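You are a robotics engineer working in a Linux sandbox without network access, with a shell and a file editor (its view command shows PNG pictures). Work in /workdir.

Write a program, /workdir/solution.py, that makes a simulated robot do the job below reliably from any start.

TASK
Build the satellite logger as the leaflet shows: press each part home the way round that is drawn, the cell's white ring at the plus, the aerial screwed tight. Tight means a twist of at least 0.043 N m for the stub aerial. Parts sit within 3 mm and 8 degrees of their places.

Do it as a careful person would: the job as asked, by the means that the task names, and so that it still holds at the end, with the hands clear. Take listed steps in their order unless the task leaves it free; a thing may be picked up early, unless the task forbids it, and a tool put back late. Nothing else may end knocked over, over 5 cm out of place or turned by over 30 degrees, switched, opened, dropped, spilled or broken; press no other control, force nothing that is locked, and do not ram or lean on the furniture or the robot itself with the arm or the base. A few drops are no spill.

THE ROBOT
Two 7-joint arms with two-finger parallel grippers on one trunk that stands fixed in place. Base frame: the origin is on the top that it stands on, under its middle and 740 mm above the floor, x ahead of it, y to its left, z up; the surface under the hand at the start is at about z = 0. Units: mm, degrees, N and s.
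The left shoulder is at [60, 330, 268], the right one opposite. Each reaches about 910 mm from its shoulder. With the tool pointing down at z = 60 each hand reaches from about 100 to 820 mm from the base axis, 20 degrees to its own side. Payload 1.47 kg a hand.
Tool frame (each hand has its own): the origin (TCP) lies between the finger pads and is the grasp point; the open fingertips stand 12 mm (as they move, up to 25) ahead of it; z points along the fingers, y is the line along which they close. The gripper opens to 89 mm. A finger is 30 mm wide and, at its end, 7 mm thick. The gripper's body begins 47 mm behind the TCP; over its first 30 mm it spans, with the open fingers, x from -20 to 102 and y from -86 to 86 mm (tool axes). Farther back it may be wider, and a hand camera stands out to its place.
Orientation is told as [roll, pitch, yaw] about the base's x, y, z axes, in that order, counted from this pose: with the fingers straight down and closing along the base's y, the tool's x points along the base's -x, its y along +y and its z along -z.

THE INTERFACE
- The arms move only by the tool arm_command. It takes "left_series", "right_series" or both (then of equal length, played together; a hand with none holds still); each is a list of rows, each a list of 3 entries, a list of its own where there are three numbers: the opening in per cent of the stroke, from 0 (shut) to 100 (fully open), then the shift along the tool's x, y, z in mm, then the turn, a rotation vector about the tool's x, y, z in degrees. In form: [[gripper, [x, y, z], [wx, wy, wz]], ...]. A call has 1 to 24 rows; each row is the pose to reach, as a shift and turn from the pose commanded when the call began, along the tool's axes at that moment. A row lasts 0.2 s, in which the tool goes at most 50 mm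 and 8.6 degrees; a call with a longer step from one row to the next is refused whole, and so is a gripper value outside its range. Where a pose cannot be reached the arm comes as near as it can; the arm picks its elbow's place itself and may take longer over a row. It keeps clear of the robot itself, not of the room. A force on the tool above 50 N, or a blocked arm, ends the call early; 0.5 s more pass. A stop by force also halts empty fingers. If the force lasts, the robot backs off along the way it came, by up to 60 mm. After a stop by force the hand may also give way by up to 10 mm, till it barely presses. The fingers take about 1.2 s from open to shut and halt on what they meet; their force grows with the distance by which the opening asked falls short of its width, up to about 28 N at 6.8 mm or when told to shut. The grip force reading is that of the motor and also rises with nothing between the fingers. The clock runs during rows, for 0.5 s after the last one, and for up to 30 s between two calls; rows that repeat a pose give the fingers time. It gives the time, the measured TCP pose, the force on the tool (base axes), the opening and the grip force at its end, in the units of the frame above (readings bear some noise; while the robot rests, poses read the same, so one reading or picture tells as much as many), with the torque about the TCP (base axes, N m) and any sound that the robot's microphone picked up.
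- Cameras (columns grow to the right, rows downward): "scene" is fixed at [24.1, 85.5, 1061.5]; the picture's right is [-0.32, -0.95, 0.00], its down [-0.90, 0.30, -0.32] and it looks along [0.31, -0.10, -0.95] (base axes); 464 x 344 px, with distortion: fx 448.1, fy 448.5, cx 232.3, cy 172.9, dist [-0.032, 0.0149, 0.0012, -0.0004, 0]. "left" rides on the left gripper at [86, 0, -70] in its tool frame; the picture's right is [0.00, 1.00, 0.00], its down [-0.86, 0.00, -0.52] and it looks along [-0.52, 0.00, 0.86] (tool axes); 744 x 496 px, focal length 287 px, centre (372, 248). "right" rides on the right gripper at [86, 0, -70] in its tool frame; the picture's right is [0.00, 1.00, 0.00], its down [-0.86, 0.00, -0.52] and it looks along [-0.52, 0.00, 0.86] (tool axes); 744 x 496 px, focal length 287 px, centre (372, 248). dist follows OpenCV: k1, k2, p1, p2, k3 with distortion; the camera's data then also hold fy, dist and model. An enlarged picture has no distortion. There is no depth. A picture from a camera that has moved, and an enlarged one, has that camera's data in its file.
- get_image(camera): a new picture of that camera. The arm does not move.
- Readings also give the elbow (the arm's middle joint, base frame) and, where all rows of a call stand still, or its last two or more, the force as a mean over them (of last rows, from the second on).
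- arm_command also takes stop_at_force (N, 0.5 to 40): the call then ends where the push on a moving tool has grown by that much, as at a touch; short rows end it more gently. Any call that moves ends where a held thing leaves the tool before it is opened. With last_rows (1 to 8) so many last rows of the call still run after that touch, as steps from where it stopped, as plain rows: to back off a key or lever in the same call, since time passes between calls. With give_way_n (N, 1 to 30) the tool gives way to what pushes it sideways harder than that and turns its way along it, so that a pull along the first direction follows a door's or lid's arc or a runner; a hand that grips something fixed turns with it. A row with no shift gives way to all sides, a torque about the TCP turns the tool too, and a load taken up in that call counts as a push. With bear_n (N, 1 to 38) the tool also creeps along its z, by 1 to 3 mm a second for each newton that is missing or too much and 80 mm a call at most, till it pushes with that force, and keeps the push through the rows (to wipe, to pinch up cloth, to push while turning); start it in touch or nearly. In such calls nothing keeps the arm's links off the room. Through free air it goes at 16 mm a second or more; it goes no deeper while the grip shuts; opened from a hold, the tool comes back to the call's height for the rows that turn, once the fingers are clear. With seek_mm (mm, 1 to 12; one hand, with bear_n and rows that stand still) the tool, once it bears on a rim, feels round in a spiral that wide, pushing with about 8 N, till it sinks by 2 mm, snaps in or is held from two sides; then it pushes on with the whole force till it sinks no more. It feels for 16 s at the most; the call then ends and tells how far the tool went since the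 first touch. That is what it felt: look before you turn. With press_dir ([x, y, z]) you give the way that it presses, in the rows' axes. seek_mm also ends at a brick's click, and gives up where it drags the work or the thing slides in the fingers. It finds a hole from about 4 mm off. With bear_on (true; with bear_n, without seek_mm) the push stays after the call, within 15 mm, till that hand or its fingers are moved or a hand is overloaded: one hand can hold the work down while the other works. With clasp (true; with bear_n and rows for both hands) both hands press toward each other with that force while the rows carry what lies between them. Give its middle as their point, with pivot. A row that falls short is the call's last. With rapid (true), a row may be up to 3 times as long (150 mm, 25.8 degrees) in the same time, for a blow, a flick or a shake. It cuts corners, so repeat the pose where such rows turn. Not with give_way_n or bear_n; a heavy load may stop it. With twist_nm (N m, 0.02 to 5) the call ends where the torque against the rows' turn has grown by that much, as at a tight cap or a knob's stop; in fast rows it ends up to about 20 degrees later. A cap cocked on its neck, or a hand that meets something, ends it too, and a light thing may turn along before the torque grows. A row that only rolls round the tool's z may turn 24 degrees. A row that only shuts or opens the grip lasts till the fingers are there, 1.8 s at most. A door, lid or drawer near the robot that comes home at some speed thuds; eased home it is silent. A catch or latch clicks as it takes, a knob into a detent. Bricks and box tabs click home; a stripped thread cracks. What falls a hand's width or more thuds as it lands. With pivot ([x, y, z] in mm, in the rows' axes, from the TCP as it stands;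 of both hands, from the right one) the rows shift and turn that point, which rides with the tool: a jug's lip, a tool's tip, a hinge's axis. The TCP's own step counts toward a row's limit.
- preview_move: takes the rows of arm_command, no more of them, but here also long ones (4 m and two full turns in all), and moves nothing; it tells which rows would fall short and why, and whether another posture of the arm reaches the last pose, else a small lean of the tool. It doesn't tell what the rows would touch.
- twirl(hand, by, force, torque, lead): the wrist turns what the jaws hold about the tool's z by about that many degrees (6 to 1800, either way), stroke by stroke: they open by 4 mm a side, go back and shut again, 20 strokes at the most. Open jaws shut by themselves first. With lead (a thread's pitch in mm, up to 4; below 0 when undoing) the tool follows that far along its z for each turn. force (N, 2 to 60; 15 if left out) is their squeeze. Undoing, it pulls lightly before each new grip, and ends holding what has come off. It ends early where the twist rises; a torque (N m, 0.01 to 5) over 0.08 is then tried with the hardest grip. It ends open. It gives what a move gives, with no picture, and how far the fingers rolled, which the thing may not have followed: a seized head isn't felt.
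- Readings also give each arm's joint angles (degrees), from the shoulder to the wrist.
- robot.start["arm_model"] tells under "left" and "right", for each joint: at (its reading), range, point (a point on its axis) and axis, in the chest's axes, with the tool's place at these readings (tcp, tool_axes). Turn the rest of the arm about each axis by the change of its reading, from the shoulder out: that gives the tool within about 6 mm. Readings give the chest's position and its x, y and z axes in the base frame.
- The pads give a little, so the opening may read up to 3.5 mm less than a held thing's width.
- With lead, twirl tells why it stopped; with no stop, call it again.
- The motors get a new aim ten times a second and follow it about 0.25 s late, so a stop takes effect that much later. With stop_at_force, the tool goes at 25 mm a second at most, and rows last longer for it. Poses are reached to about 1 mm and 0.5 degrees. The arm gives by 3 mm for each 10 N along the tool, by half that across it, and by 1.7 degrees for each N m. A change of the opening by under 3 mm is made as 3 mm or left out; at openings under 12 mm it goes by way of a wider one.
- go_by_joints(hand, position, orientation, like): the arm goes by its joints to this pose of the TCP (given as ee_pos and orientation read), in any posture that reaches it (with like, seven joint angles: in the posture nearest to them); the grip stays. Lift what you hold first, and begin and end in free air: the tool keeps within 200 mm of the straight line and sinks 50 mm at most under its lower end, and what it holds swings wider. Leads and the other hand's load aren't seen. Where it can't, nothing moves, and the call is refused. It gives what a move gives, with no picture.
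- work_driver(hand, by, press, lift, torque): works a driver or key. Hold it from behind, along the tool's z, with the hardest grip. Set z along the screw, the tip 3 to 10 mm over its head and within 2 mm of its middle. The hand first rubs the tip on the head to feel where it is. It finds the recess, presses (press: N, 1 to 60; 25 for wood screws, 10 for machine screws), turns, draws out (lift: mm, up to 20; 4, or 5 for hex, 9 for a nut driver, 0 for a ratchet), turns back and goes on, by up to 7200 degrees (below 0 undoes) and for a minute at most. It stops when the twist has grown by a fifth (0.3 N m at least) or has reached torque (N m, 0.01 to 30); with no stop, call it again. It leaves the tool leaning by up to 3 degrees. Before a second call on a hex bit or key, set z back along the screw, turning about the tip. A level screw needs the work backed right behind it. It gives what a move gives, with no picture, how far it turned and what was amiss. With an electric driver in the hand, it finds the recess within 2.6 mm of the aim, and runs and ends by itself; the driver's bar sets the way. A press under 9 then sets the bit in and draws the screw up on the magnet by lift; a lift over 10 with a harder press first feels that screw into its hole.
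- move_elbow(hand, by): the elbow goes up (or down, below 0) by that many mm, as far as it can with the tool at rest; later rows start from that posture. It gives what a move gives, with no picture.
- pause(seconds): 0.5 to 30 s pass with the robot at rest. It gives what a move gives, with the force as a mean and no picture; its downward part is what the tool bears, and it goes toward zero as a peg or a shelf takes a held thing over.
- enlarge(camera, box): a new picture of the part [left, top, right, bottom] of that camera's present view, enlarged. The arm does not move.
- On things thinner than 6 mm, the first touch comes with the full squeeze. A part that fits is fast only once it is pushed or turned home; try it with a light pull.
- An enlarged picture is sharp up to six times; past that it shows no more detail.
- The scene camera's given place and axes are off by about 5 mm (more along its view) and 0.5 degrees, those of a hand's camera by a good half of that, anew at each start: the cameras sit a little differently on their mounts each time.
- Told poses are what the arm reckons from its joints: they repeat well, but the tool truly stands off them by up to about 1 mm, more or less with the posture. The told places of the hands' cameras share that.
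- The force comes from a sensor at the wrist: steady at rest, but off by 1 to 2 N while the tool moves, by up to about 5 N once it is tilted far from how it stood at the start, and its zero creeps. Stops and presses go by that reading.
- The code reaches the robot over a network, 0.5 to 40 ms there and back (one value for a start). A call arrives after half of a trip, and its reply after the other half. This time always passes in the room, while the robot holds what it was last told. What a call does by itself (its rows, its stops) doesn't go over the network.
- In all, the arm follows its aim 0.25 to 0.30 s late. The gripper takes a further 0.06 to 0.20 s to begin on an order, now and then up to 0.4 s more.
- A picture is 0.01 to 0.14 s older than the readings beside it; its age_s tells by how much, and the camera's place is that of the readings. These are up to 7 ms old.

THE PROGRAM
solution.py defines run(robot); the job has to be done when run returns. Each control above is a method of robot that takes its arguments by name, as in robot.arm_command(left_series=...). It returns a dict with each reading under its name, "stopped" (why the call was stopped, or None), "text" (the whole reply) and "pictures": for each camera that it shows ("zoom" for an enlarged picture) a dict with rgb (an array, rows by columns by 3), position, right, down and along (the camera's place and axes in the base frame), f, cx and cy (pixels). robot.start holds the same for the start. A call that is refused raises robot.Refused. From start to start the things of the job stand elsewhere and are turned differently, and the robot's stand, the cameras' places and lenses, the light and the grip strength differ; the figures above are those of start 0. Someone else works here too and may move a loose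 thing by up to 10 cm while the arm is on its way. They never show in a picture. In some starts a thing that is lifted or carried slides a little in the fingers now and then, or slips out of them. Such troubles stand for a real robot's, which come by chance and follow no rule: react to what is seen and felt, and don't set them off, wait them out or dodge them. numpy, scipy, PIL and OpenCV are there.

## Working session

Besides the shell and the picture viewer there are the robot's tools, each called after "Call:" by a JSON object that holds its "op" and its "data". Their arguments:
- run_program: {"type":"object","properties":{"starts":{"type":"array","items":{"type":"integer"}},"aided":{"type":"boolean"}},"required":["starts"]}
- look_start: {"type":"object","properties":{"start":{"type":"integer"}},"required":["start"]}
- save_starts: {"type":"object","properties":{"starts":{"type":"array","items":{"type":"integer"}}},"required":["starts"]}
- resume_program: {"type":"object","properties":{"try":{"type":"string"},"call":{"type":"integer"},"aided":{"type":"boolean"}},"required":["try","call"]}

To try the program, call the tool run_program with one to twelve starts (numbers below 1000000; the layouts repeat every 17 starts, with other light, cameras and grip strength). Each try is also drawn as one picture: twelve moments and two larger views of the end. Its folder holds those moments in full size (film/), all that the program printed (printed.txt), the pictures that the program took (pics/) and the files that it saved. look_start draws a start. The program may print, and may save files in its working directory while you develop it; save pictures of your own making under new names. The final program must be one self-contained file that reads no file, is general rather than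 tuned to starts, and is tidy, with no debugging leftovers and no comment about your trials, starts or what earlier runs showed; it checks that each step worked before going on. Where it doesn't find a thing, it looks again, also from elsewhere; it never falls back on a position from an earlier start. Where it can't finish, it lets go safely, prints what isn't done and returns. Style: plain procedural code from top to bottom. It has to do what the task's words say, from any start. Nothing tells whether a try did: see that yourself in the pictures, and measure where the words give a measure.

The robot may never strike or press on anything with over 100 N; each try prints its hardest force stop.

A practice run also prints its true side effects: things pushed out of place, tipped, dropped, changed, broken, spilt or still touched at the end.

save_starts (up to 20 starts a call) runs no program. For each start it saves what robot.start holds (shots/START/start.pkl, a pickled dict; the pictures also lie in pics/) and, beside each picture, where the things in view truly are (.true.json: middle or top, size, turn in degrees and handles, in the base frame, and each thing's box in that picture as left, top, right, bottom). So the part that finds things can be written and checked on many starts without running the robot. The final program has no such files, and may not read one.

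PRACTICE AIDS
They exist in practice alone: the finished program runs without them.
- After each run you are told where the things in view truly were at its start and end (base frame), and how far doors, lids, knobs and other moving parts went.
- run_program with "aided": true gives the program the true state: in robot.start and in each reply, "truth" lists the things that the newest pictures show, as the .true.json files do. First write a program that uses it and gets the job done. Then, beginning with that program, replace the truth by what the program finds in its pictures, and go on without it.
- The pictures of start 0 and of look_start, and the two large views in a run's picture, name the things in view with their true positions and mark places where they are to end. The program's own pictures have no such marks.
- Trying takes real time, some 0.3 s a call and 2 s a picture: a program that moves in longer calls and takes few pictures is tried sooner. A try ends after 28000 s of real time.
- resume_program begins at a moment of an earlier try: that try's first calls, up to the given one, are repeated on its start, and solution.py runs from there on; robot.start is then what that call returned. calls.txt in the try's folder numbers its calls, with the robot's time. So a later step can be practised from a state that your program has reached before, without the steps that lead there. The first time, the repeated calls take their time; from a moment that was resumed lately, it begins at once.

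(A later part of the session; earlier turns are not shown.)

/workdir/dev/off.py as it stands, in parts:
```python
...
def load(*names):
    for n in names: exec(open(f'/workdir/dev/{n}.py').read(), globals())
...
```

View /workdir/start0/pics/000_scene.png

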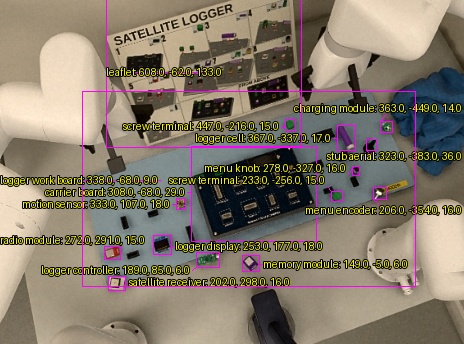

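```bash
cd /workdir; cat dev/off.py dev/data.py; cat tmp/cal.py; cat tmp/p5.py; cat tmp/mk7.py; cat dev/t6.py; python3 -c "
import json
for t in json.load(open('shots/0/pics/000_scene.true.json')) if False else []: print(t)
"; ls shots/0 shots/0/pics runs/013_start0 runs/013_start0/film
```

```text
import sys; sys.path.insert(0,'/workdir/dev')
import numpy as np, cv2
import pickle, time
from scipy.spatial import ConvexHull
from sheet import sheet, rect, gam
np.set_printoptions(suppress=True, precision=2, linewidth=170)
def load(*names):
    for n in names: exec(open(f'/workdir/dev/{n}.py').read(), globals())
def cam(view): return dict(position=view.pose[:3,3], right=view.pose[:3,0], down=view.pose[:3,1], along=view.pose[:3,2], f=view.f, cx=view.centre[0], cy=view.centre[1], rgb=view.rgb)
def overlay(model,T,view,reach=0.5,crop=None,g=0.7,blockers=()):
    im=gam(view.rgb,g).copy(); f=edge_offsets(model,T,view,reach,list(blockers))
    s=1
    if crop:
        c,d=project(view,T[:3,3]+T[:3,:3]@model.hull.mean(0)); r=crop*view.f/d; s=200/r
        M=np.array([[s,0,200-s*c[0]],[0,s,200-s*c[1]]]); im=cv2.warpAffine(im,M,(400,400),flags=cv2.INTER_CUBIC)
    if f:
        px=project(view,f.points)[0]
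        if crop: px=px*s+M[:,2]
        for p,o,w in zip(px,f.offsets,f.weights):
            cv2.circle(im,(int(p[0]*16),int(p[1]*16)),16,(0,255,0) if w>0.4 and abs(o)<0.2 else (255,0,0),-1,cv2.LINE_AA,4)
    return im
def fit_dims(solids, obs, spacing, reach, free, stiff=0.5, drift=0.4, blockers=()):
    """obs: list of [T, views, drift]; free: dict solid index -> string of which among 'xywdlh' may change"""
    model=build(solids,spacing); P=6*len(solids); H=np.eye(P)/stiff**2; g=np.zeros(P)
    mask=np.array([c in free.get(i,'') for i in range(len(solids)) for c in 'xywdlh'])
    res=[]
    for ob in obs:
        T,views=ob[0],ob[1]; n=6+3*len(views); rows=[];o=[];w=[]
        if len(ob)<3: ob.append(np.zeros((len(views),3)))
        for k,v in enumerate(views):
            f=edge_offsets(model,shifted(T,ob[2][k]),v,reach,list(blockers))
            if not f: continue
            B=np.zeros((len(f.offsets),n+P)); B[:,:3]=f.normals; B[:,3:6]=np.cross(f.points-T[:3,3],f.normals); B[:,6+3*k:9+3*k]=f.normals
            nl=f.normals@T[:3,:3]
            for r,(e,m) in enumerate(zip(f.edges,nl)):
                i=int(e[12])//2; s=solids[i]; a=(e[:3]-s.middle)/s.half
                B[r,n+6*i:n+6*i+6]=[m[0],m[1],m[0]*a[0]/2,m[1]*a[1]/2,m[2]*(1-a[2])/2,m[2]*(1+a[2])/2]
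                if s.half[2]<0.3: B[r,n+6*i+4:n+6*i+6]=[0,m[2]]
                if s.sides>4: B[r,n+6*i+2]+=B[r,n+6*i+3]; B[r,n+6*i+3]=0
            rows.append(B);o.append(f.offsets);w.append(f.weights)
        if not rows: continue
        B=np.vstack(rows); B[:,n:]*=mask; o=np.concatenate(o); w=np.concatenate(w)/(1+(o/(0.45*reach))**2)**2/0.3**2
        A=(B.T*w)@B; b=(B.T*w)@o
        A[:n,:n]+=np.diag(np.r_[[1e-3]*6,[1/drift**2 if len(views)>1 else 1e6]*(n-6)]); b[6:n]-=ob[2].ravel()/drift**2
        Ai=np.linalg.inv(A[:n,:n]); H+=A[n:,n:]-A[n:,:n]@Ai@A[:n,n:]; g+=b[n:]-A[n:,:n]@Ai@b[:n]
        res.append((ob,Ai,A[:n,n:],b[:n]))
    d=np.linalg.solve(H,g)
    for ob,Ai,C,b in res:
        st=Ai@(b-C@d); ob[0]=moved(ob[0],st,np.eye(3)); ob[2]=ob[2]+st[6:].reshape(-1,3)
    for s,e in zip(solids,d.reshape(-1,6)):
        if s.half[2]<0.3: e[4]=e[5]
        if s.sides>4: e[3]=e[2]
        s.middle=s.middle+[e[0],e[1],(e[4]+e[5])/2]; s.half=s.half+[e[2]/2,e[3]/2,(e[5]-e[4])/2]
    return np.abs(d).max()
def show(solids,idx=None):
    for i,s in enumerate(solids):
        if idx is None or i in idx: print(i,s.colour,'rod' if s.sides>4 else 'box',np.round([s.middle[0],s.middle[1],2*s.half[0],2*s.half[1],s.middle[2]-s.half[2],s.middle[2]+s.half[2]],2))
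HE=pickle.load(open('/workdir/tmp/handeye.pkl','rb'))
STARTS=(0,1,2,4,7,10,14,16)
DATA={s:pickle.load(open(f'/workdir/runs/010_start{s}/data.pkl','rb')) for s in STARTS}
def short(n): return [k for k in ('controller','display','receiver','sensor','memory','radio','charg','encoder','terminal','knob','aerial','cell') if k in n][0].replace('charg','charger')
GAIN={(s,h):white_balance([p['rgb'] for p in DATA[s]['survey'] if p['hand']==h]) for s in STARTS for h in HANDS}
MATS={s:frame([t for t in DATA[s]['things'] if 'work board' in t['name']][0]['centre'][:2]+[0]) for s in STARTS}
def mv(s,p): return make_view(p,HE[s,p['hand']],GAIN[s,p['hand']],MATS[s])
exec(open('dev/off.py').read()); load('kin','vis','models')
from scipy.optimize import least_squares
m=build(carrier_solids(),2.0)
pts=m.faces[np.array([m.colours[int(k)]=='silk' for k in m.faces[:,7]])&(m.faces[:,5]>0),:3]
def coarse(v,T0):
    g=v.rgb.astype(np.float32).mean(2); sc=v.f/project(v,T0[:3,3])[1]
    r=cv2.GaussianBlur(np.clip(g-cv2.GaussianBlur(g,(0,0),2*sc),0,40),(0,0),0.7*sc)
    G=np.array(np.meshgrid(np.arange(-9,9.1),np.arange(-9,9.1),np.arange(-6,6.1,2))).reshape(3,-1).T
    px=project(v,apply(T0,pts)[None]+G[:,None])[0]
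    return shifted(T0,G[(sample(r,px)*inside(v,px)).sum(1).argmax()])
out={}
for s in (0,1,2,4,7,10,14,16):
    D=pickle.load(open(f'runs/010_start{s}/data.pkl','rb'))
    t=[x for x in D['things'] if 'carrier' in x['name']][0]
    T0=frame(np.r_[t['centre'][:2],31.5],turn('z',t['yaw']))
    for h in HANDS:
        V=[make_view(p) for p in D['cal'] if p['hand']==h]; obs=[]
        for v in V:
            T,sh=refine(m,coarse(v,T0),[v],(2,2,1.5,1,1,0.6),freedom=(5,5,5,2,2,2)); obs.append((v,T,sh))
        def res(x):
            X=nudge(np.eye(4),x[:6]); C=nudge(T0,x[6:12])
            return np.concatenate([step_between(C,v.told@X@np.linalg.inv(v.pose)@T)*[1,1,1,100,100,100]/0.25 for v,T,sh in obs]+[x[:3]/3,x[3:6]/0.006,[x[8]/0.3],x[9:11]/0.003])
        r=least_squares(res,np.zeros(12),loss='cauchy',f_scale=2)
        obs=[(v,*refine(m,v.pose@np.linalg.inv(v.told@nudge(np.eye(4),r.x[:6]))@nudge(T0,r.x[6:]),[v],(1.5,1,1,0.6),freedom=(5,5,5,2,2,2))) for v,T,sh in obs]
        r=least_squares(res,np.zeros(12)); print(s,h,np.round([o[2] for o in obs],2),r.x*np.tile([1,1,1,57,57,57],2),'rms %.2f'%(0.25*res(r.x)[:18].std()))
        out[s,h]=nudge(np.eye(4),r.x[:6])
pickle.dump(out,open('tmp/handeye.pkl','wb'))
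exec(open('dev/off.py').read()); load('kin','vis','models','data')
PS=part_solids(); M={n:build(S,0.8) for n,S in PS.items()}; MC={n:build(S,1.2) for n,S in PS.items()}
tilts=[np.eye(3),turn('x',180)]+[turn(a,s*d) for a in 'xy' for s in (1,-1) for d in np.arange(22.5,170,22.5)]
ROT=[turn('z',y)@R for R in tilts for y in range(0,360,15)]
def fit(n,V,place):
    m=MC[n]; found=search(m,V,place,ROT,(0,5,10),1.6,25); picks=[]
    for sc,T in found:
        if all(np.linalg.norm(step_between(T,U)*[1,1,1,12,12,12])>7 for U in picks): picks.append(T)
        if len(picks)==8: break
    out=[]
    for T in picks:
        T=polish(m,T,V,(1.5,1.5,2,8,8,6)); T,sh=refine(M[n],T,V,(1.5,1.2,1,0.7,0.6),freedom=(2,2,2,6,6,6))
        out.append((agreement(M[n],[T],V)[0],sh,T))
    return sorted(out,key=lambda o:-o[0]*(0.5+o[1]))
res=[]
for s in STARTS[int(sys.argv[1])::2]:
    for t,ps in DATA[s]['close']:
        n=short(t['name']); V=[mv(s,p) for p in ps]; t0=time.time()
        c=np.r_[t['centre'][:2],0]; c[2]=8*(within_mat(MATS[s],c)>8); c[:2]+=[5,-4]
        out=fit(n,V,c); a,sh,T=out[0]; area=np.mean([sum(x[2].sum() for x in visible_faces(M[n],T,v)) for v in V])
        mid=apply(T,(M[n].hull.min(0)+M[n].hull.max(0))/2); tilt=angle_between(T[:3,2],[0,0,1]); yaw=np.degrees(np.arctan2(T[1,0],T[0,0]))
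        other=[o for o in out if np.linalg.norm(step_between(T,o[2])[3:])>0.6]
        print(s,n[:4],'%.0f/%.0f sh %.2f'%(a,area,sh),'d',np.round(mid-t['centre'],1),'tilt %.0f/%d dyaw %.0f'%(tilt,t['tilt'],(yaw-t['yaw']+180)%360-180),'alt %.0f %.2f'%other[0][:2] if other else '','%.1fs'%(time.time()-t0))
        res.append((s,n,t,T))
pickle.dump(res,open(f'tmp/p5_{sys.argv[1]}.pkl','wb'))
exec(open('dev/off.py').read()); load('kin')
HE=pickle.load(open('tmp/handeye.pkl','rb'))
s=''.join(open(f'dev/{n}.py').read() for n in ('kin','mot0','vis','models',sys.argv[1]))
for k,h in (('@L@','left'),('@R@','right')): s=s.replace(k,str(step_between(np.eye(4),HE[0,h]).tolist()))
open('solution.py','w').write(s+"\nnp.set_printoptions(suppress=True,precision=2)\n")
import pickle
def gj(h,T):
    o=Rotation.from_matrix(T[:3,:3]@DOWN).as_euler('xyz',degrees=True)
    return call('go_by_joints',hand=h,position=T[:3,3].tolist(),orientation=o.tolist(),like=posture(h,T).tolist())
def grip(h,w):
    W.grip[h]=w/0.888; return call('arm_command',**{h+'_series':[[W.grip[h],[0,0,0],[0,0,0]]]*2})
def still(h,n=3,**o): return call('arm_command',**{h+'_series':[[W.grip[h],[0,0,0],[0,0,0]]]*n},**o)
def st(h): return 'p %s f %s w %.1f'%(np.round(tool(h)[:3,3],1),W.readings[h+'_wrist_force'],W.readings[h+'_width'])
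def touch(h,name,p):
    T=pointing_down([p[0],p[1],110],180); gj(h,T); follow(h,[pointing_down([p[0],p[1],p[2]+32],180)]); f0=still(h)[h+'_wrist_force'][2]
    r=follow(h,[pointing_down([p[0],p[1],p[2]+16],180)],stride=1,stop_at_force=4); print(name,r,st(h),'f0',f0)
    for k in range(2):
        follow(h,[shifted(tool(h),[0,0,-1])]); still(h); print('    ',st(h))
    follow(h,[T])
def run(robot):
    W.robot=robot; W.readings=dict(robot.start); W.grip={'left':100,'right':100}
    things=robot.start['truth']; out=[]
    C=frame([309,-67,31],turn('z',-90))
    gj('right',pointing_down([290,-480,300],-90))
    h='left'
    def around(name,p,half,yaws=(90,150,210,270),dist=150):
        pics=[]
        for y in yaws:
            T=pointing_down([0,0,0],y); T[:3,3]=p-T[:3,:3]@(np.array([86,0,-70])+dist*np.array([-0.66,0,0.75]))
            T[2,3]=max(T[2,3],95)
            q=posture(h,T)
            if q is None or abs(q[6])>160 or q[3]>175: continue
            try:
                follow(h,[shifted(tool(h),[0,0,max(0,130-tool(h)[2,3])])]); gj(h,frame([*T[:2,3],130],T[:3,:3])); follow(h,[T]); pics.append(shoot(h,p,half))
            except robot.Refused as e: print(name,y,e)
        out.append((name,pics))
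    around('holder',apply(C,[42,58,10]),50,(0,90,180,270),170); around('sma',apply(C,[102,20,8]),25,(0,90,180,270)); around('header',apply(C,[-66,65,8]),25,(90,180))
    for t in things:
        if any(k in t['name'] for k in ('controller','display','sensor','memory','radio')): around(t['name'],np.array(t['centre']),34,(0,90,180,270))
    follow(h,[shifted(tool(h),[0,0,60])]); grip(h,0)
    touch(h,'table',[170,140,0]); touch(h,'mat',[430,130,8]); touch(h,'board',apply(C,[-52,-15,0])); touch(h,'socket',apply(C,[-82,25,9]))
    grip(h,88); gj(h,pointing_down([290,400,300],90)); h='right'
    for t in things:
        if any(k in t['name'] for k in ('charg','encoder','terminal','knob','aerial','cell')): around(t['name'],np.array(t['centre']),40 if t['size'][0]>50 or t['size'][2]>50 else 25,(0,90,180,270),160)
    pickle.dump((things,out),open('round.pkl','wb'))
runs/013_start0:
calls.txt
film
film.png
ins.pkl
pics
printed.txt
solution.py

runs/013_start0/film:
00_0s.png
01_11s.png
02_29s.png
03_43s.png
04_60s.png
05_70s.png
06_98s.png
07_108s.png
08_134s.png
09_150s.png
10_179s.png
11_192s.png

shots/0:
pics
start.pkl

shots/0/pics:
000_left.json
000_left.png
000_left.true.json
000_right.json
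000_right.png
000_right.true.json
000_scene.json
000_scene.png
000_scene.true.json
```

```bash
cd /workdir; python3 -c "
import pickle,json
D=pickle.load(open('runs/010_start0/data.pkl','rb'))
for t in D['things']: print(t)
"; cat runs/013_start0/calls.txt | head -40; python3 - <<'E'
import pickle
import numpy as np
for s in range(17):
    st=pickle.load(open(f'/workdir/shots/{s}/start.pkl','rb'))
    import json
    J=json.load(open(f'/workdir/shots/{s}/pics/000_scene.true.json'))
    J=J if isinstance(J,list) else J.get('things',J)
    print(s,[(t['name'].split()[-1][:4],t['tilt']) for t in J if t.get('tilt',0)>3 and 'leaf' not in t['name']],len(J))
E
```

```text
{'name': 'carrier board', 'centre': [308.0, -68.0, 29.0], 'size': [264.0, 170.0, 43.0], 'yaw': -90.0, 'tilt': 0, 'foot_top_z': [8.0, 51.0]}
{'name': 'logger controller', 'centre': [189.0, 85.0, 6.0], 'size': [21.0, 53.0, 12.0], 'yaw': 179.0, 'tilt': 0, 'foot_top_z': [0.0, 13.0]}
{'name': 'logger display', 'centre': [253.0, 177.0, 18.0], 'size': [35.0, 33.0, 11.0], 'yaw': -90.0, 'tilt': 0, 'foot_top_z': [12.0, 23.0]}
{'name': 'satellite receiver', 'centre': [202.0, 298.0, 16.0], 'size': [28.0, 34.0, 16.0], 'yaw': -24.0, 'tilt': 0, 'foot_top_z': [8.0, 24.0]}
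{'name': 'motion sensor', 'centre': [333.0, 107.0, 18.0], 'size': [18.0, 22.0, 11.0], 'yaw': -90.0, 'tilt': 0, 'foot_top_z': [12.0, 23.0]}
{'name': 'memory module', 'centre': [149.0, -5.0, 6.0], 'size': [24.0, 30.0, 12.0], 'yaw': -66.0, 'tilt': 0, 'foot_top_z': [0.0, 12.0]}
{'name': 'radio module', 'centre': [272.0, 291.0, 15.0], 'size': [22.0, 32.0, 13.0], 'yaw': 1.0, 'tilt': 0, 'foot_top_z': [8.0, 21.0]}
{'name': 'charging module', 'centre': [363.0, -449.0, 14.0], 'size': [20.0, 24.0, 13.0], 'yaw': 110.0, 'tilt': 0, 'foot_top_z': [8.0, 21.0]}
{'name': 'menu encoder', 'centre': [206.0, -354.0, 16.0], 'size': [22.0, 30.0, 31.0], 'yaw': 129.0, 'tilt': 112, 'foot_top_z': [0.0, 32.0]}
{'name': 'screw terminal', 'centre': [447.0, -216.0, 15.0], 'size': [17.0, 13.0, 20.0], 'yaw': -85.0, 'tilt': 90, 'foot_top_z': [8.0, 21.0]}
{'name': 'screw terminal', 'centre': [233.0, -256.0, 15.0], 'size': [17.0, 13.0, 20.0], 'yaw': 12.0, 'tilt': 90, 'foot_top_z': [8.0, 21.0]}
{'name': 'menu knob', 'centre': [278.0, -327.0, 16.0], 'size': [16.0, 16.0, 16.0], 'yaw': 32.0, 'tilt': 0, 'foot_top_z': [8.0, 24.0]}
{'name': 'stub aerial', 'centre': [323.0, -383.0, 36.0], 'size': [12.0, 12.0, 55.0], 'yaw': -90.0, 'tilt': 0, 'foot_top_z': [8.0, 63.0]}
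{'name': 'logger cell', 'centre': [367.0, -337.0, 17.0], 'size': [65.0, 18.0, 18.0], 'yaw': -177.0, 'tilt': 0, 'foot_top_z': [8.0, 26.0]}
{'name': 'logger work board', 'centre': [338.0, -68.0, 9.0], 'size': [780.0, 280.0, 18.0], 'yaw': -90.0, 'tilt': 0, 'foot_top_z': [0.0, 18.0]}
{'name': 'carrier board', 'centre': [308.0, -68.0, 29.0], 'size': [264.0, 170.0, 43.0], 'yaw': -90.0, 'tilt': 0, 'foot_top_z': [8.0, 51.0]}
{'name': 'logger controller', 'centre': [189.0, 85.0, 6.0], 'size': [21.0, 53.0, 12.0], 'yaw': 179.0, 'tilt': 0, 'foot_top_z': [0.0, 13.0]}
{'name': 'logger display', 'centre': [253.0, 177.0, 18.0], 'size': [35.0, 33.0, 11.0], 'yaw': -90.0, 'tilt': 0, 'foot_top_z': [12.0, 23.0]}
{'name': 'satellite receiver', 'centre': [202.0, 298.0, 16.0], 'size': [28.0, 34.0, 16.0], 'yaw': -24.0, 'tilt': 0, 'foot_top_z': [8.0, 24.0]}
{'name': 'motion sensor', 'centre': [333.0, 107.0, 18.0], 'size': [18.0, 22.0, 11.0], 'yaw': -90.0, 'tilt': 0, 'foot_top_z': [12.0, 23.0]}
{'name': 'memory module', 'centre': [149.0, -5.0, 6.0], 'size': [24.0, 30.0, 12.0], 'yaw': -66.0, 'tilt': 0, 'foot_top_z': [0.0, 12.0]}
{'name': 'radio module', 'centre': [272.0, 291.0, 15.0], 'size': [22.0, 32.0, 13.0], 'yaw': 1.0, 'tilt': 0, 'foot_top_z': [8.0, 21.0]}
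{'name': 'charging module', 'centre': [363.0, -449.0, 14.0], 'size': [20.0, 24.0, 13.0], 'yaw': 110.0, 'tilt': 0, 'foot_top_z': [8.0, 21.0]}
{'name': 'menu encoder', 'centre': [206.0, -354.0, 16.0], 'size': [22.0, 30.0, 31.0], 'yaw': 129.0, 'tilt': 112, 'foot_top_z': [0.0, 32.0]}
{'name': 'screw terminal', 'centre': [447.0, -216.0, 15.0], 'size': [17.0, 13.0, 20.0], 'yaw': -85.0, 'tilt': 90, 'foot_top_z': [8.0, 21.0]}
{'name': 'screw terminal', 'centre': [233.0, -256.0, 15.0], 'size': [17.0, 13.0, 20.0], 'yaw': 12.0, 'tilt': 90, 'foot_top_z': [8.0, 21.0]}
{'name': 'menu knob', 'centre': [278.0, -327.0, 16.0], 'size': [16.0, 16.0, 16.0], 'yaw': 32.0, 'tilt': 0, 'foot_top_z': [8.0, 24.0]}
{'name': 'stub aerial', 'centre': [323.0, -383.0, 36.0], 'size': [12.0, 12.0, 55.0], 'yaw': -90.0, 'tilt': 0, 'foot_top_z': [8.0, 63.0]}
{'name': 'logger cell', 'centre': [367.0, -337.0, 17.0], 'size': [65.0, 18.0, 18.0], 'yaw': -177.0, 'tilt': 0, 'foot_top_z': [8.0, 26.0]}
{'name': 'logger work board', 'centre': [338.0, -68.0, 9.0], 'size': [780.0, 280.0, 18.0], 'yaw': -90.0, 'tilt': 0, 'foot_top_z': [0.0, 18.0]}
{'name': 'carrier board', 'centre': [308.0, -68.0, 29.0], 'size': [264.0, 170.0, 43.0], 'yaw': -90.0, 'tilt': 0, 'foot_top_z': [8.0, 51.0]}
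{'name': 'logger controller', 'centre': [189.0, 85.0, 6.0], 'size': [21.0, 53.0, 12.0], 'yaw': 179.0, 'tilt': 0, 'foot_top_z': [0.0, 13.0]}
{'name': 'logger display', 'centre': [253.0, 177.0, 18.0], 'size': [35.0, 33.0, 11.0], 'yaw': -90.0, 'tilt': 0, 'foot_top_z': [12.0, 23.0]}
{'name': 'satellite receiver', 'centre': [202.0, 298.0, 16.0], 'size': [28.0, 34.0, 16.0], 'yaw': -24.0, 'tilt': 0, 'foot_top_z': [8.0, 24.0]}
{'name': 'motion sensor', 'centre': [333.0, 107.0, 18.0], 'size': [18.0, 22.0, 11.0], 'yaw': -90.0, 'tilt': 0, 'foot_top_z': [12.0, 23.0]}
{'name': 'memory module', 'centre': [149.0, -5.0, 6.0], 'size': [24.0, 30.0, 12.0], 'yaw': -66.0, 'tilt': 0, 'foot_top_z': [0.0, 12.0]}
{'name': 'radio module', 'centre': [272.0, 291.0, 15.0], 'size': [22.0, 32.0, 13.0], 'yaw': 1.0, 'tilt': 0, 'foot_top_z': [8.0, 21.0]}
{'name': 'charging module', 'centre': [363.0, -449.0, 14.0], 'size': [20.0, 24.0, 13.0], 'yaw': 110.0, 'tilt': 0, 'foot_top_z': [8.0, 21.0]}
{'name': 'menu encoder', 'centre': [206.0, -354.0, 16.0], 'size': [22.0, 30.0, 31.0], 'yaw': 129.0, 'tilt': 112, 'foot_top_z': [0.0, 32.0]}
{'name': 'screw terminal', 'centre': [447.0, -216.0, 15.0], 'size': [17.0, 13.0, 20.0], 'yaw': -85.0, 'tilt': 90, 'foot_top_z': [8.0, 21.0]}
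{'name': 'screw terminal', 'centre': [233.0, -256.0, 15.0], 'size': [17.0, 13.0, 20.0], 'yaw': 12.0, 'tilt': 90, 'foot_top_z': [8.0, 21.0]}
{'name': 'menu knob', 'centre': [278.0, -327.0, 16.0], 'size': [16.0, 16.0, 16.0], 'yaw': 32.0, 'tilt': 0, 'foot_top_z': [8.0, 24.0]}
{'name': 'stub aerial', 'centre': [323.0, -383.0, 36.0], 'size': [12.0, 12.0, 55.0], 'yaw': -90.0, 'tilt': 0, 'foot_top_z': [8.0, 63.0]}
{'name': 'logger cell', 'centre': [367.0, -337.0, 17.0], 'size': [65.0, 18.0, 18.0], 'yaw': -177.0, 'tilt': 0, 'foot_top_z': [8.0, 26.0]}
{'name': 'logger work board', 'centre': [338.0, -68.0, 9.0], 'size': [780.0, 280.0, 18.0], 'yaw': -90.0, 'tilt': 0, 'foot_top_z': [0.0, 18.0]}
{'name': 'leaflet', 'centre': [608.0, -62.0, 133.0], 'size': [420.0, 193.0, 265.0], 'yaw': -89.0, 'tilt': 0, 'foot_top_z': [0.0, 265.0]}
1 3.5 s go_by_joints
2 5.5 s arm_command
3 11.2 s go_by_joints
4 12.2 s arm_command
5 12.2 s enlarge
6 13.0 s arm_command
7 13.8 s arm_command
8 14.6 s arm_command
9 15.3 s arm_command
10 16.1 s arm_command
11 16.8 s arm_command
12 17.8 s arm_command
13 19.1 s arm_command
14 20.1 s arm_command
15 23.0 s go_by_joints
16 23.9 s arm_command
17 23.9 s enlarge
18 24.9 s arm_command
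19 26.4 s arm_command
20 27.2 s arm_command
21 27.9 s arm_command
22 28.7 s arm_command
23 29.5 s arm_command
24 31.1 s arm_command
25 37.6 s arm_command
26 40.2 s arm_command
27 41.3 s arm_command
28 42.1 s arm_command
29 43.2 s arm_command
30 44.0 s arm_command
31 45.2 s arm_command
32 45.9 s arm_command
33 47.1 s arm_command
34 48.6 s arm_command
35 49.4 s arm_command
36 49.4 s enlarge
37 50.7 s arm_command
38 51.7 s arm_command
39 54.6 s go_by_joints
40 55.5 s arm_command
0 [('enco', 112), ('term', 90), ('term', 90)] 16
1 [('modu', 43), ('enco', 112), ('term', 90), ('term', 90), ('cell', 11)] 16
2 [('modu', 44), ('enco', 112), ('term', 90), ('term', 90)] 16
3 [('enco', 112), ('term', 90), ('term', 90), ('cell', 98)] 16
4 [('enco', 44), ('term', 90), ('term', 90)] 16
5 [('enco', 112), ('term', 90), ('term', 90)] 16
6 [('enco', 93), ('term', 90), ('term', 90)] 16
7 [('rece', 30), ('enco', 112), ('term', 90), ('term', 90)] 16
8 [('enco', 112), ('term', 90), ('term', 90), ('cell', 11)] 15
9 [('enco', 112), ('term', 90), ('term', 90), ('cell', 21)] 16
10 [('modu', 73), ('term', 90), ('term', 90), ('cell', 11)] 16
11 [('enco', 112), ('term', 90), ('term', 90), ('cell', 11)] 16
12 [('enco', 112), ('term', 90), ('term', 90), ('cell', 8)] 16
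13 [('enco', 112), ('term', 90), ('term', 90)] 16
14 [('term', 90), ('term', 90)] 14
15 [('enco', 112), ('term', 90), ('term', 90)] 16
16 [('enco', 112), ('term', 90)] 14
```

```bash
cd /workdir; (python3 tmp/p5.py 0 > tmp/o0.txt 2>&1 & python3 tmp/p5.py 1 > tmp/o1.txt 2>&1; wait); cat tmp/o0.txt tmp/o1.txt
```

```text
0 cont 695/1080 sh 0.72 d [ 0.2 -0.3 -0.3] tilt 4/0 dyaw -0 alt 617 0.50 1.6s
0 disp 844/1071 sh 0.74 d [-0.1 -0.6 -0.9] tilt 0/0 dyaw -0 alt 710 0.58 1.1s
0 sens 302/359 sh 0.83 d [ 0.1 -0.3 -1.1] tilt 0/0 dyaw -0 alt 276 0.70 1.0s
0 memo 581/707 sh 0.89 d [-0.1 -0.5 -0.4] tilt 1/0 dyaw -0  1.2s
0 radi 624/672 sh 0.92 d [-0.  -0.3 -0.8] tilt 0/0 dyaw 0 alt 301 0.66 1.0s
0 char 247/473 sh 0.67 d [-0.5 -0.3 -0.3] tilt 1/0 dyaw -0 alt 152 0.56 0.9s
0 enco 387/535 sh 0.53 d [-0.5 -0.9 -1.1] tilt 122/112 dyaw 179 alt 384 0.54 1.5s
0 term 381/393 sh 0.65 d [ 0.5 -0.6 -0.3] tilt 93/90 dyaw 1 alt 381 0.65 0.5s
0 term 350/374 sh 0.74 d [-0.7  0.1 -0.9] tilt 87/90 dyaw -180 alt 350 0.74 0.5s
0 knob 150/242 sh 0.80 d [ 0.   0.1 -0.7] tilt 0/0 dyaw 89 alt 150 0.80 0.6s
0 aeri 260/379 sh 0.19 d [  1.4  -1.7 -11.4] tilt 20/0 dyaw -107 alt 260 0.19 1.2s
0 cell 926/1158 sh 0.77 d [ 0.4 -0.2  0.9] tilt 93/0 dyaw -90 alt 926 0.77 1.2s
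2 cont 537/1050 sh 0.52 d [-1.3  1.  -0.3] tilt 7/0 dyaw 0 alt 547 0.49 1.6s
2 disp 792/1101 sh 0.79 d [-1.2  0.6 -0.7] tilt 1/0 dyaw 0 alt 655 0.54 1.2s
2 sens 300/360 sh 0.84 d [-1.2  1.  -1.5] tilt 1/0 dyaw -0 alt 261 0.73 1.0s
2 memo 641/711 sh 0.87 d [-1.1  0.7 -0.1] tilt 0/0 dyaw -0 alt 195 0.41 1.2s
2 radi 530/599 sh 0.88 d [-1.1  0.8  0.2] tilt 44/44 dyaw 0 alt 223 0.59 0.9s
2 term 359/375 sh 0.82 d [-0.5  0.2 -0.2] tilt 90/90 dyaw -179 alt 359 0.82 0.6s
2 enco 284/498 sh 0.81 d [ 0.2  0.7 -0.1] tilt 112/112 dyaw -1 alt 259 0.76 1.6s
2 term 378/381 sh 0.70 d [-0.1  1.1 -0.9] tilt 91/90 dyaw 180 alt 378 0.70 0.6s
2 aeri 276/405 sh 0.19 d [  1.6   0.3 -12.1] tilt 23/0 dyaw 134 alt 276 0.19 1.2s
2 cell 1139/1177 sh 0.85 d [-0.1  0.8 -0.5] tilt 90/3 dyaw 90 alt 1139 0.85 1.3s
7 disp 289/890 sh 0.52 d [0.4 0.5 5.2] tilt 20/0 dyaw 0 alt 317 0.37 1.1s
7 rece 678/759 sh 0.66 d [-0.5  0.8  0.8] tilt 30/30 dyaw 0 alt 565 0.44 1.2s
7 sens 297/359 sh 0.81 d [-0.7  0.  -1.2] tilt 0/0 dyaw 0 alt 267 0.67 0.9s
7 memo 567/696 sh 0.82 d [-0.9  0.6 -0.3] tilt 1/0 dyaw -0  1.2s
7 radi 607/675 sh 0.93 d [-0.7  0.2 -0.8] tilt 1/0 dyaw 1  0.9s
7 char 256/461 sh 0.79 d [-0.1  0.8 -0. ] tilt 1/0 dyaw -0 alt 163 0.65 0.9s
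7 enco 435/511 sh 0.84 d [0.5 1.4 0.1] tilt 112/112 dyaw 0 alt 427 0.82 1.5s
7 term 378/387 sh 0.76 d [ 0.7  0.1 -0.6] tilt 91/90 dyaw -0 alt 378 0.76 0.5s
7 knob 22/237 sh 0.72 d [ 0.5  0.3 -0.7] tilt 1/0 dyaw 112 alt 22 0.72 0.7s
7 aeri 254/397 sh 0.22 d [  1.4   1.5 -12.1] tilt 22/0 dyaw -180 alt 254 0.22 1.3s
7 cell 1067/1191 sh 0.80 d [ 0.3  0.9 -0.7] tilt 90/0 dyaw 88 alt 1067 0.80 1.5s
14 disp 249/1068 sh 0.68 d [ 0.2 -1.3 -0.3] tilt 0/0 dyaw -0 alt 277 0.39 1.2s
14 rece 185/876 sh 0.66 d [ 0.2 -1.8  0.7] tilt 1/0 dyaw -0 alt 144 0.52 1.4s
14 sens 287/361 sh 0.79 d [ 0.2 -1.4 -1. ] tilt 1/0 dyaw -0 alt 247 0.67 0.9s
14 memo 631/708 sh 0.83 d [ 0.3 -1.3 -0.1] tilt 1/0 dyaw -0  1.0s
14 radi 442/691 sh 0.79 d [-0.2 -1.7 -0.3] tilt 1/0 dyaw -0  0.9s
14 char 211/474 sh 0.73 d [-0.7 -0.5  0.5] tilt 1/0 dyaw 0 alt 113 0.61 0.9s
14 term 255/282 sh 0.73 d [-0.8 -0.2 -0.8] tilt 95/90 dyaw 28 alt 255 0.73 0.5s
14 term 369/372 sh 0.81 d [-0.3 -0.9 -0.2] tilt 88/90 dyaw -179 alt 369 0.81 0.5s
14 knob 131/244 sh 0.77 d [-0.8 -0.5 -0.3] tilt 2/0 dyaw 137 alt 131 0.77 0.6s
14 aeri 269/381 sh 0.18 d [  0.9  -0.8 -11.6] tilt 22/0 dyaw -1 alt 269 0.18 1.1s
14 cell 1122/1176 sh 0.81 d [-0.5 -0.1 -0.5] tilt 90/0 dyaw -146 alt 1122 0.81 1.2s
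1 cont 852/1049 sh 0.69 d [0.1 0.  0.3] tilt 0/0 dyaw 0 alt 750 0.53 1.4s
1 disp 849/1099 sh 0.80 d [ 0.9  0.6 -0.4] tilt 1/0 dyaw 0 alt 694 0.60 1.1s
1 rece 191/880 sh 0.77 d [1.3 0.5 0.9] tilt 2/0 dyaw 1 alt 149 0.61 1.4s
1 sens 296/359 sh 0.88 d [ 0.7  0.9 -0.1] tilt 1/0 dyaw -0 alt 270 0.73 1.0s
1 memo 330/494 sh 0.87 d [ 1.   0.4 -0.5] tilt 43/43 dyaw -0 alt 101 0.12 1.2s
1 radi 627/669 sh 0.88 d [0.6 0.6 0.5] tilt 0/0 dyaw -0  1.0s
1 char 78/474 sh 0.82 d [-0.3 -1.3  0. ] tilt 6/0 dyaw 0  1.0s
1 enco 362/462 sh 0.85 d [ 0.3 -1.5  0.7] tilt 111/112 dyaw 1 alt 360 0.79 1.4s
1 term 369/373 sh 0.83 d [ 0.1 -1.  -1.5] tilt 91/90 dyaw -0 alt 369 0.83 0.6s
1 term 343/376 sh 0.82 d [-0.6 -0.4 -0.2] tilt 90/90 dyaw 180 alt 343 0.82 0.6s
1 knob 147/243 sh 0.73 d [-0.  -0.8 -0.1] tilt 0/0 dyaw -156 alt 147 0.73 0.5s
1 aeri 321/629 sh 0.14 d [ -5.7  13.9 -22.7] tilt 102/0 dyaw -170 alt 321 0.14 1.1s
1 cell 1131/1171 sh 0.84 d [ 0.1 -0.1 -0.3] tilt 90/11 dyaw -90 alt 1131 0.84 1.3s
4 disp 904/1065 sh 0.64 d [-1.1 -0.5 -1.2] tilt 3/0 dyaw 1 alt 711 0.52 1.2s
4 rece 639/880 sh 0.69 d [ 0.1  0.  -0.9] tilt 2/0 dyaw 1 alt 522 0.43 1.2s
4 sens 299/361 sh 0.81 d [ 0.4 -0.  -0.8] tilt 1/0 dyaw 0 alt 272 0.68 0.9s
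4 memo 609/699 sh 0.84 d [ 0.2  0.2 -1.1] tilt 1/0 dyaw 1  1.2s
4 radi 630/671 sh 0.80 d [ 0.9 -0.5 -0.7] tilt 0/0 dyaw 0  1.0s
4 enco 155/525 sh 0.82 d [-1.2 -0.7  0.6] tilt 44/44 dyaw -1 alt 55 0.43 1.5s
4 term 377/385 sh 0.69 d [-0.5 -1.2 -2. ] tilt 93/90 dyaw 179 alt 377 0.69 0.5s
4 term 371/382 sh 0.73 d [-1.2 -0.3 -1.6] tilt 90/90 dyaw -0 alt 371 0.73 0.5s
4 knob 132/237 sh 0.78 d [-0.6  0.5 -1.3] tilt 0/0 dyaw 134 alt 132 0.78 0.6s
4 aeri 280/399 sh 0.17 d [  0.6   1.3 -12.9] tilt 23/0 dyaw -1 alt 280 0.17 1.1s
4 cell 1140/1177 sh 0.81 d [-0.7 -0.1 -1. ] tilt 90/3 dyaw -124 alt 1140 0.81 1.2s
10 cont 680/1075 sh 0.75 d [-0.1 -0.9 -0.1] tilt 1/0 dyaw -0 alt 580 0.50 1.4s
10 disp 846/1071 sh 0.76 d [-0.6 -1.  -1. ] tilt 0/0 dyaw 0 alt 717 0.54 1.1s
10 rece 266/886 sh 0.73 d [-0.1 -0.7  0.8] tilt 1/0 dyaw -0 alt 162 0.40 1.3s
10 sens 311/360 sh 0.80 d [-0.3 -0.4 -0.8] tilt 0/0 dyaw -0 alt 271 0.65 1.0s
10 radi 614/666 sh 0.89 d [-0.7 -0.7 -0.9] tilt 0/0 dyaw 0 alt 301 0.66 0.9s
10 char 136/248 sh 0.11 d [32.2 -7.2  2. ] tilt 110/73 dyaw -96 alt 127 0.15 0.8s
10 enco 376/626 sh 0.88 d [-0.7 -0.1  0.2] tilt 0/0 dyaw 0 alt 202 0.60 1.4s
10 term 363/379 sh 0.72 d [-0.8 -0.3 -1.4] tilt 91/90 dyaw 0 alt 363 0.72 0.5s
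10 term 363/374 sh 0.79 d [-0.2 -0.3 -1. ] tilt 91/90 dyaw 0 alt 363 0.79 0.5s
10 aeri 276/400 sh 0.17 d [  0.8  -0.3 -12. ] tilt 22/0 dyaw -138 alt 276 0.17 1.0s
10 cell 1124/1174 sh 0.84 d [-0.2 -0.1 -0.3] tilt 90/11 dyaw -90 alt 1124 0.84 1.4s
16 disp 770/1101 sh 0.75 d [ 0.3 -0.9 -0.7] tilt 1/0 dyaw -0 alt 640 0.62 1.2s
16 rece 832/881 sh 0.73 d [ 0.5 -1.2  0.4] tilt 2/0 dyaw -1 alt 666 0.51 1.3s
16 sens 284/360 sh 0.80 d [ 0.6 -1.2 -1. ] tilt 1/0 dyaw -0 alt 253 0.67 0.9s
16 radi 636/684 sh 0.84 d [ 0.2 -1.  -0.9] tilt 0/0 dyaw -0 alt 288 0.35 0.8s
16 char 306/466 sh 0.68 d [-0.9 -0.6  0.7] tilt 2/0 dyaw -0 alt 215 0.58 0.9s
16 enco 389/517 sh 0.85 d [-1.2 -0.1 -0. ] tilt 112/112 dyaw -1 alt 380 0.83 1.4s
16 term 334/360 sh 0.79 d [-1.  -0.6 -1. ] tilt 91/90 dyaw -179 alt 334 0.79 0.5s
16 term 277/306 sh 0.75 d [-1.1 -0.6 -1.3] tilt 90/90 dyaw -118 alt 277 0.75 0.5s
16 aeri 57/561 sh 0.40 d [-5.  -4.2  2.1] tilt 160/0 dyaw 122 alt 57 0.40 1.0s
16 cell 107/1202 sh 0.62 d [-0.1 -0.9  4.8] tilt 98/0 dyaw 176 alt 107 0.62 1.0s
```

```bash
cd /workdir; python3 - <<'E'
import pickle, numpy as np
np.set_printoptions(suppress=True,precision=2)
st=pickle.load(open('shots/0/start.pkl','rb'))
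print([k for k in st])
for h in ('left','right'):
    m=st['arm_model'][h]
    for k in m: print(h,k,np.array(m[k]).tolist())
p=st['pictures']['scene']; print({k:v for k,v in p.items() if k!='rgb'})
D=pickle.load(open('runs/010_start14/data.pkl','rb'))
for p in D['survey']+D['cal']: print(p['hand'],p['rgb'].shape,np.array(p['position']),np.array(p['along']),p['f'])
t,ps=D['close'][0]
for p in ps: print(t['centre'],p['hand'],p['rgb'].shape,np.array(p['position']),np.array(p['along']),p['f'],p['cx'],p['cy'])
import cv2
ims=[cv2.resize(p['rgb'],(496,331),interpolation=cv2.INTER_AREA) for p in D['survey']]
cv2.imwrite('tmp/a.png',np.vstack([np.hstack(ims[i:i+4]) for i in (0,4)])[...,::-1])
E
cat dev/sheet.py; cat dev/leaf.py | head -30
```

```text
['stopped', 'text', 't', 'left_ee_pos', 'left_orientation', 'left_wrist_force', 'left_wrist_torque', 'left_width', 'left_grasp_force', 'left_joint angles', 'left_elbow', 'right_ee_pos', 'right_orientation', 'right_wrist_force', 'right_wrist_torque', 'right_width', 'right_grasp_force', 'right_joint angles', 'right_elbow', 'chest position', 'chest axes', 'pictures', 'arm_model']
left at [38.67, -16.76, -14.92, 126.32, -4.54, 69.91, -154.09]
left range [[-175.0, 175.0], [-116.0, 118.0], [-175.0, 175.0], [-3.0, 181.0], [-175.0, 175.0], [-95.0, 178.0], [-175.0, 175.0]]
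left point [[60.0, 330.0, 0.0], [60.0, 330.0, 0.0], [-6.0, 382.8, 280.6], [40.4, 363.0, 295.2], [356.3, 216.3, 250.4], [356.3, 216.3, 250.4], [424.7, 183.0, 153.5]]
left axis [[0.0, 0.0, -1.0], [0.6249, 0.7807, 0.0], [0.2251, -0.1802, -0.9575], [0.4114, 0.9084, -0.0742], [-0.845, 0.4106, 0.3426], [0.4371, 0.8994, 0.0002], [-0.0009, 0.0003, 1.0]]
left slides [False, False, False, False, False, False, False]
left tcp [424.9, 183.0, 3.7]
left tool_axes [[-1.0, 0.0003, -0.0009], [0.0003, 1.0, -0.0003], [0.0009, -0.0003, -1.0]]
right at [74.94, -40.81, -45.59, 130.85, -28.23, 81.33, -138.15]
right range [[-175.0, 175.0], [-116.0, 118.0], [-175.0, 175.0], [-3.0, 181.0], [-175.0, 175.0], [-95.0, 178.0], [-175.0, 175.0]]
right point [[60.0, -330.0, 0.0], [60.0, -330.0, 0.0], [10.2, -514.9, 221.8], [53.7, -497.8, 245.8], [338.1, -292.5, 262.3], [338.1, -292.5, 262.3], [394.9, -241.7, 165.4]]
right axis [[0.0, 0.0, 1.0], [-0.9657, 0.2598, 0.0], [-0.1698, -0.6311, 0.7569], [-0.5353, 0.7039, 0.4668], [0.7369, 0.6593, -0.1492], [-0.6669, 0.7452, -0.001], [0.0018, 0.0003, -1.0]]
right slides [False, False, False, False, False, False, False]
right tcp [395.1, -241.7, 15.6]
right tool_axes [[-1.0, 0.0004, -0.0018], [0.0004, 1.0, 0.0003], [0.0018, 0.0003, -1.0]]
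{'position': array([  24.1,   85.5, 1061.5]), 'right': array([-0.32, -0.95,  0.  ]), 'down': array([-0.9 ,  0.3 , -0.32]), 'along': array([ 0.31, -0.1 , -0.95]), 'f': 448.1, 'cx': 232.3, 'cy': 172.9, 'fy': 448.5, 'dist': array([-0.03,  0.01,  0.  , -0.  ,  0.  ]), 'model': 'radial', 'age_s': 0.02}
left (496, 744, 3) [487.2 131.1 308.7] [-0.52 -0.   -0.86] 287.3
left (496, 744, 3) [486.1 -69.5 307.1] [-0.52  0.01 -0.85] 287.3
left (496, 744, 3) [325.9 -68.1 308.4] [-0.52 -0.   -0.86] 287.3
left (496, 744, 3) [346.7 130.5 308.9] [-0.51  0.   -0.86] 287.3
right (496, 744, 3) [ 485.2 -467.3  311.4] [-0.51 -0.   -0.86] 287.3
right (496, 744, 3) [ 485.9 -267.8  310.3] [-0.51 -0.   -0.86] 287.3
right (496, 744, 3) [ 325.9 -268.6  310.4] [-0.52  0.   -0.86] 287.3
right (496, 744, 3) [ 345.1 -469.5  310.1] [-0.52  0.   -0.85] 287.3
left (496, 744, 3) [ 367.2 -168.7  236.7] [-0.52  0.   -0.85] 518.1
left (496, 744, 3) [ 307.8 -224.9  239.2] [ 0.    0.51 -0.86] 521.3
left (496, 744, 3) [ 252.3 -168.8  239.3] [ 0.51 -0.   -0.86] 521.9
right (496, 744, 3) [ 364.2 -167.7  238.1] [-0.52 -0.   -0.85] 515.0
right (496, 744, 3) [ 306.7 -111.3  240.4] [ 0.01 -0.52 -0.85] 520.0
right (496, 744, 3) [ 251.2 -168.6  240.2] [ 0.52  0.   -0.86] 518.8
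[253.0, 77.0, 18.0] left (496, 744, 3) [253.7  75.8 216.7] [-0.52 -0.   -0.86] 941.6 380.2 812.8
[253.0, 77.0, 18.0] left (496, 744, 3) [354.7  76.2 215.8] [-0.52  0.   -0.85] 1228.4 367.7 346.3
import cv2,numpy as np
def sheet(ims,path,cols=4,size=None,labels=None,rgb=True):
    out=[]
    for i,im in enumerate(ims):
        im=np.ascontiguousarray(im)
        if im.ndim==2: im=np.dstack([im]*3)
        if rgb: im=np.ascontiguousarray(im[...,::-1])
        if size: im=cv2.resize(im,size,interpolation=cv2.INTER_AREA)
        if labels: cv2.putText(im,str(labels[i]),(3,14),0,0.45,(0,255,255),1)
        out.append(im)
    while len(out)%cols: out.append(np.zeros_like(out[0]))
    cv2.imwrite(path,np.vstack([np.hstack(out[i:i+cols]) for i in range(0,len(out),cols)]))
def proj(c,P):
    d=np.asarray(P,float)-c['position']; z=d@c['along']
    return np.stack([c['cx']+c['f']*(d@c['right'])/z, c['cy']+c['f']*(d@c['down'])/z],-1)
def rect(c,O,U,V,ur,vr,s,grid=10,lab=1,off=0.0):
    """picture resampled on plane O+u*U+v*V; u to the right, v down"""
    u=np.arange(ur[0],ur[1],1/s); v=np.arange(vr[0],vr[1],1/s)
    P=np.asarray(O,float)+u[None,:,None]*np.asarray(U,float)+v[:,None,None]*np.asarray(V,float)
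    q=(proj(c,P)-off).astype(np.float32)
    im=cv2.remap(c['rgb'],q[...,0],q[...,1],cv2.INTER_LINEAR).copy()
    if grid:
        o=im.copy()
        for a in np.arange(np.ceil(ur[0]/grid)*grid,ur[1],grid):
            x=int(round((a-ur[0])*s)); cv2.line(o,(x,0),(x,im.shape[0]),(255,255,0) if a else (255,0,0),1)
        for a in np.arange(np.ceil(vr[0]/grid)*grid,vr[1],grid):
            y=int(round((a-vr[0])*s)); cv2.line(o,(0,y),(im.shape[1],y),(255,255,0) if a else (255,0,0),1)
        im=cv2.addWeighted(im,0.7,o,0.3,0)
        for a in np.arange(np.ceil(ur[0]/grid/lab)*grid*lab,ur[1],grid*lab):
            cv2.putText(im,'%g'%a,(int((a-ur[0])*s)+1,im.shape[0]-3),0,0.35,(255,255,255),1)
        for a in np.arange(np.ceil(vr[0]/grid/lab)*grid*lab,vr[1],grid*lab):
            cv2.putText(im,'%g'%a,(1,int((a-vr[0])*s)-1),0,0.35,(255,255,255),1)
    return im
def gam(im,g=0.6): return (255*(im/255.)**g).astype(np.uint8)
def run(robot):
    init(robot)
    lf = [t for t in robot.start['truth'] if t['name']=='leaflet'][0]
    c = np.array(lf['centre'])
    R = rpy(0,-40,0)
    up = np.array([193,0,265.])/np.hypot(193,265)
    for h,dy in (('left',105),('right',-105)):
        p = np.array([440,c[1]+dy,285])
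        move(h,p,R)
        im = look(h)
        ys = (157,52) if h=='left' else (-52,-157)
        for v in (90,-5,-105):
            for y in ys:
                q = proj(im, c+up*v+[0,y,0])
                print(h,v,y,q)
                zoom(h,[max(0,q[0]-90),max(0,q[1]-70),q[0]+90,q[1]+70])
        move(h,p+[-50,dy*2,0],R)
```

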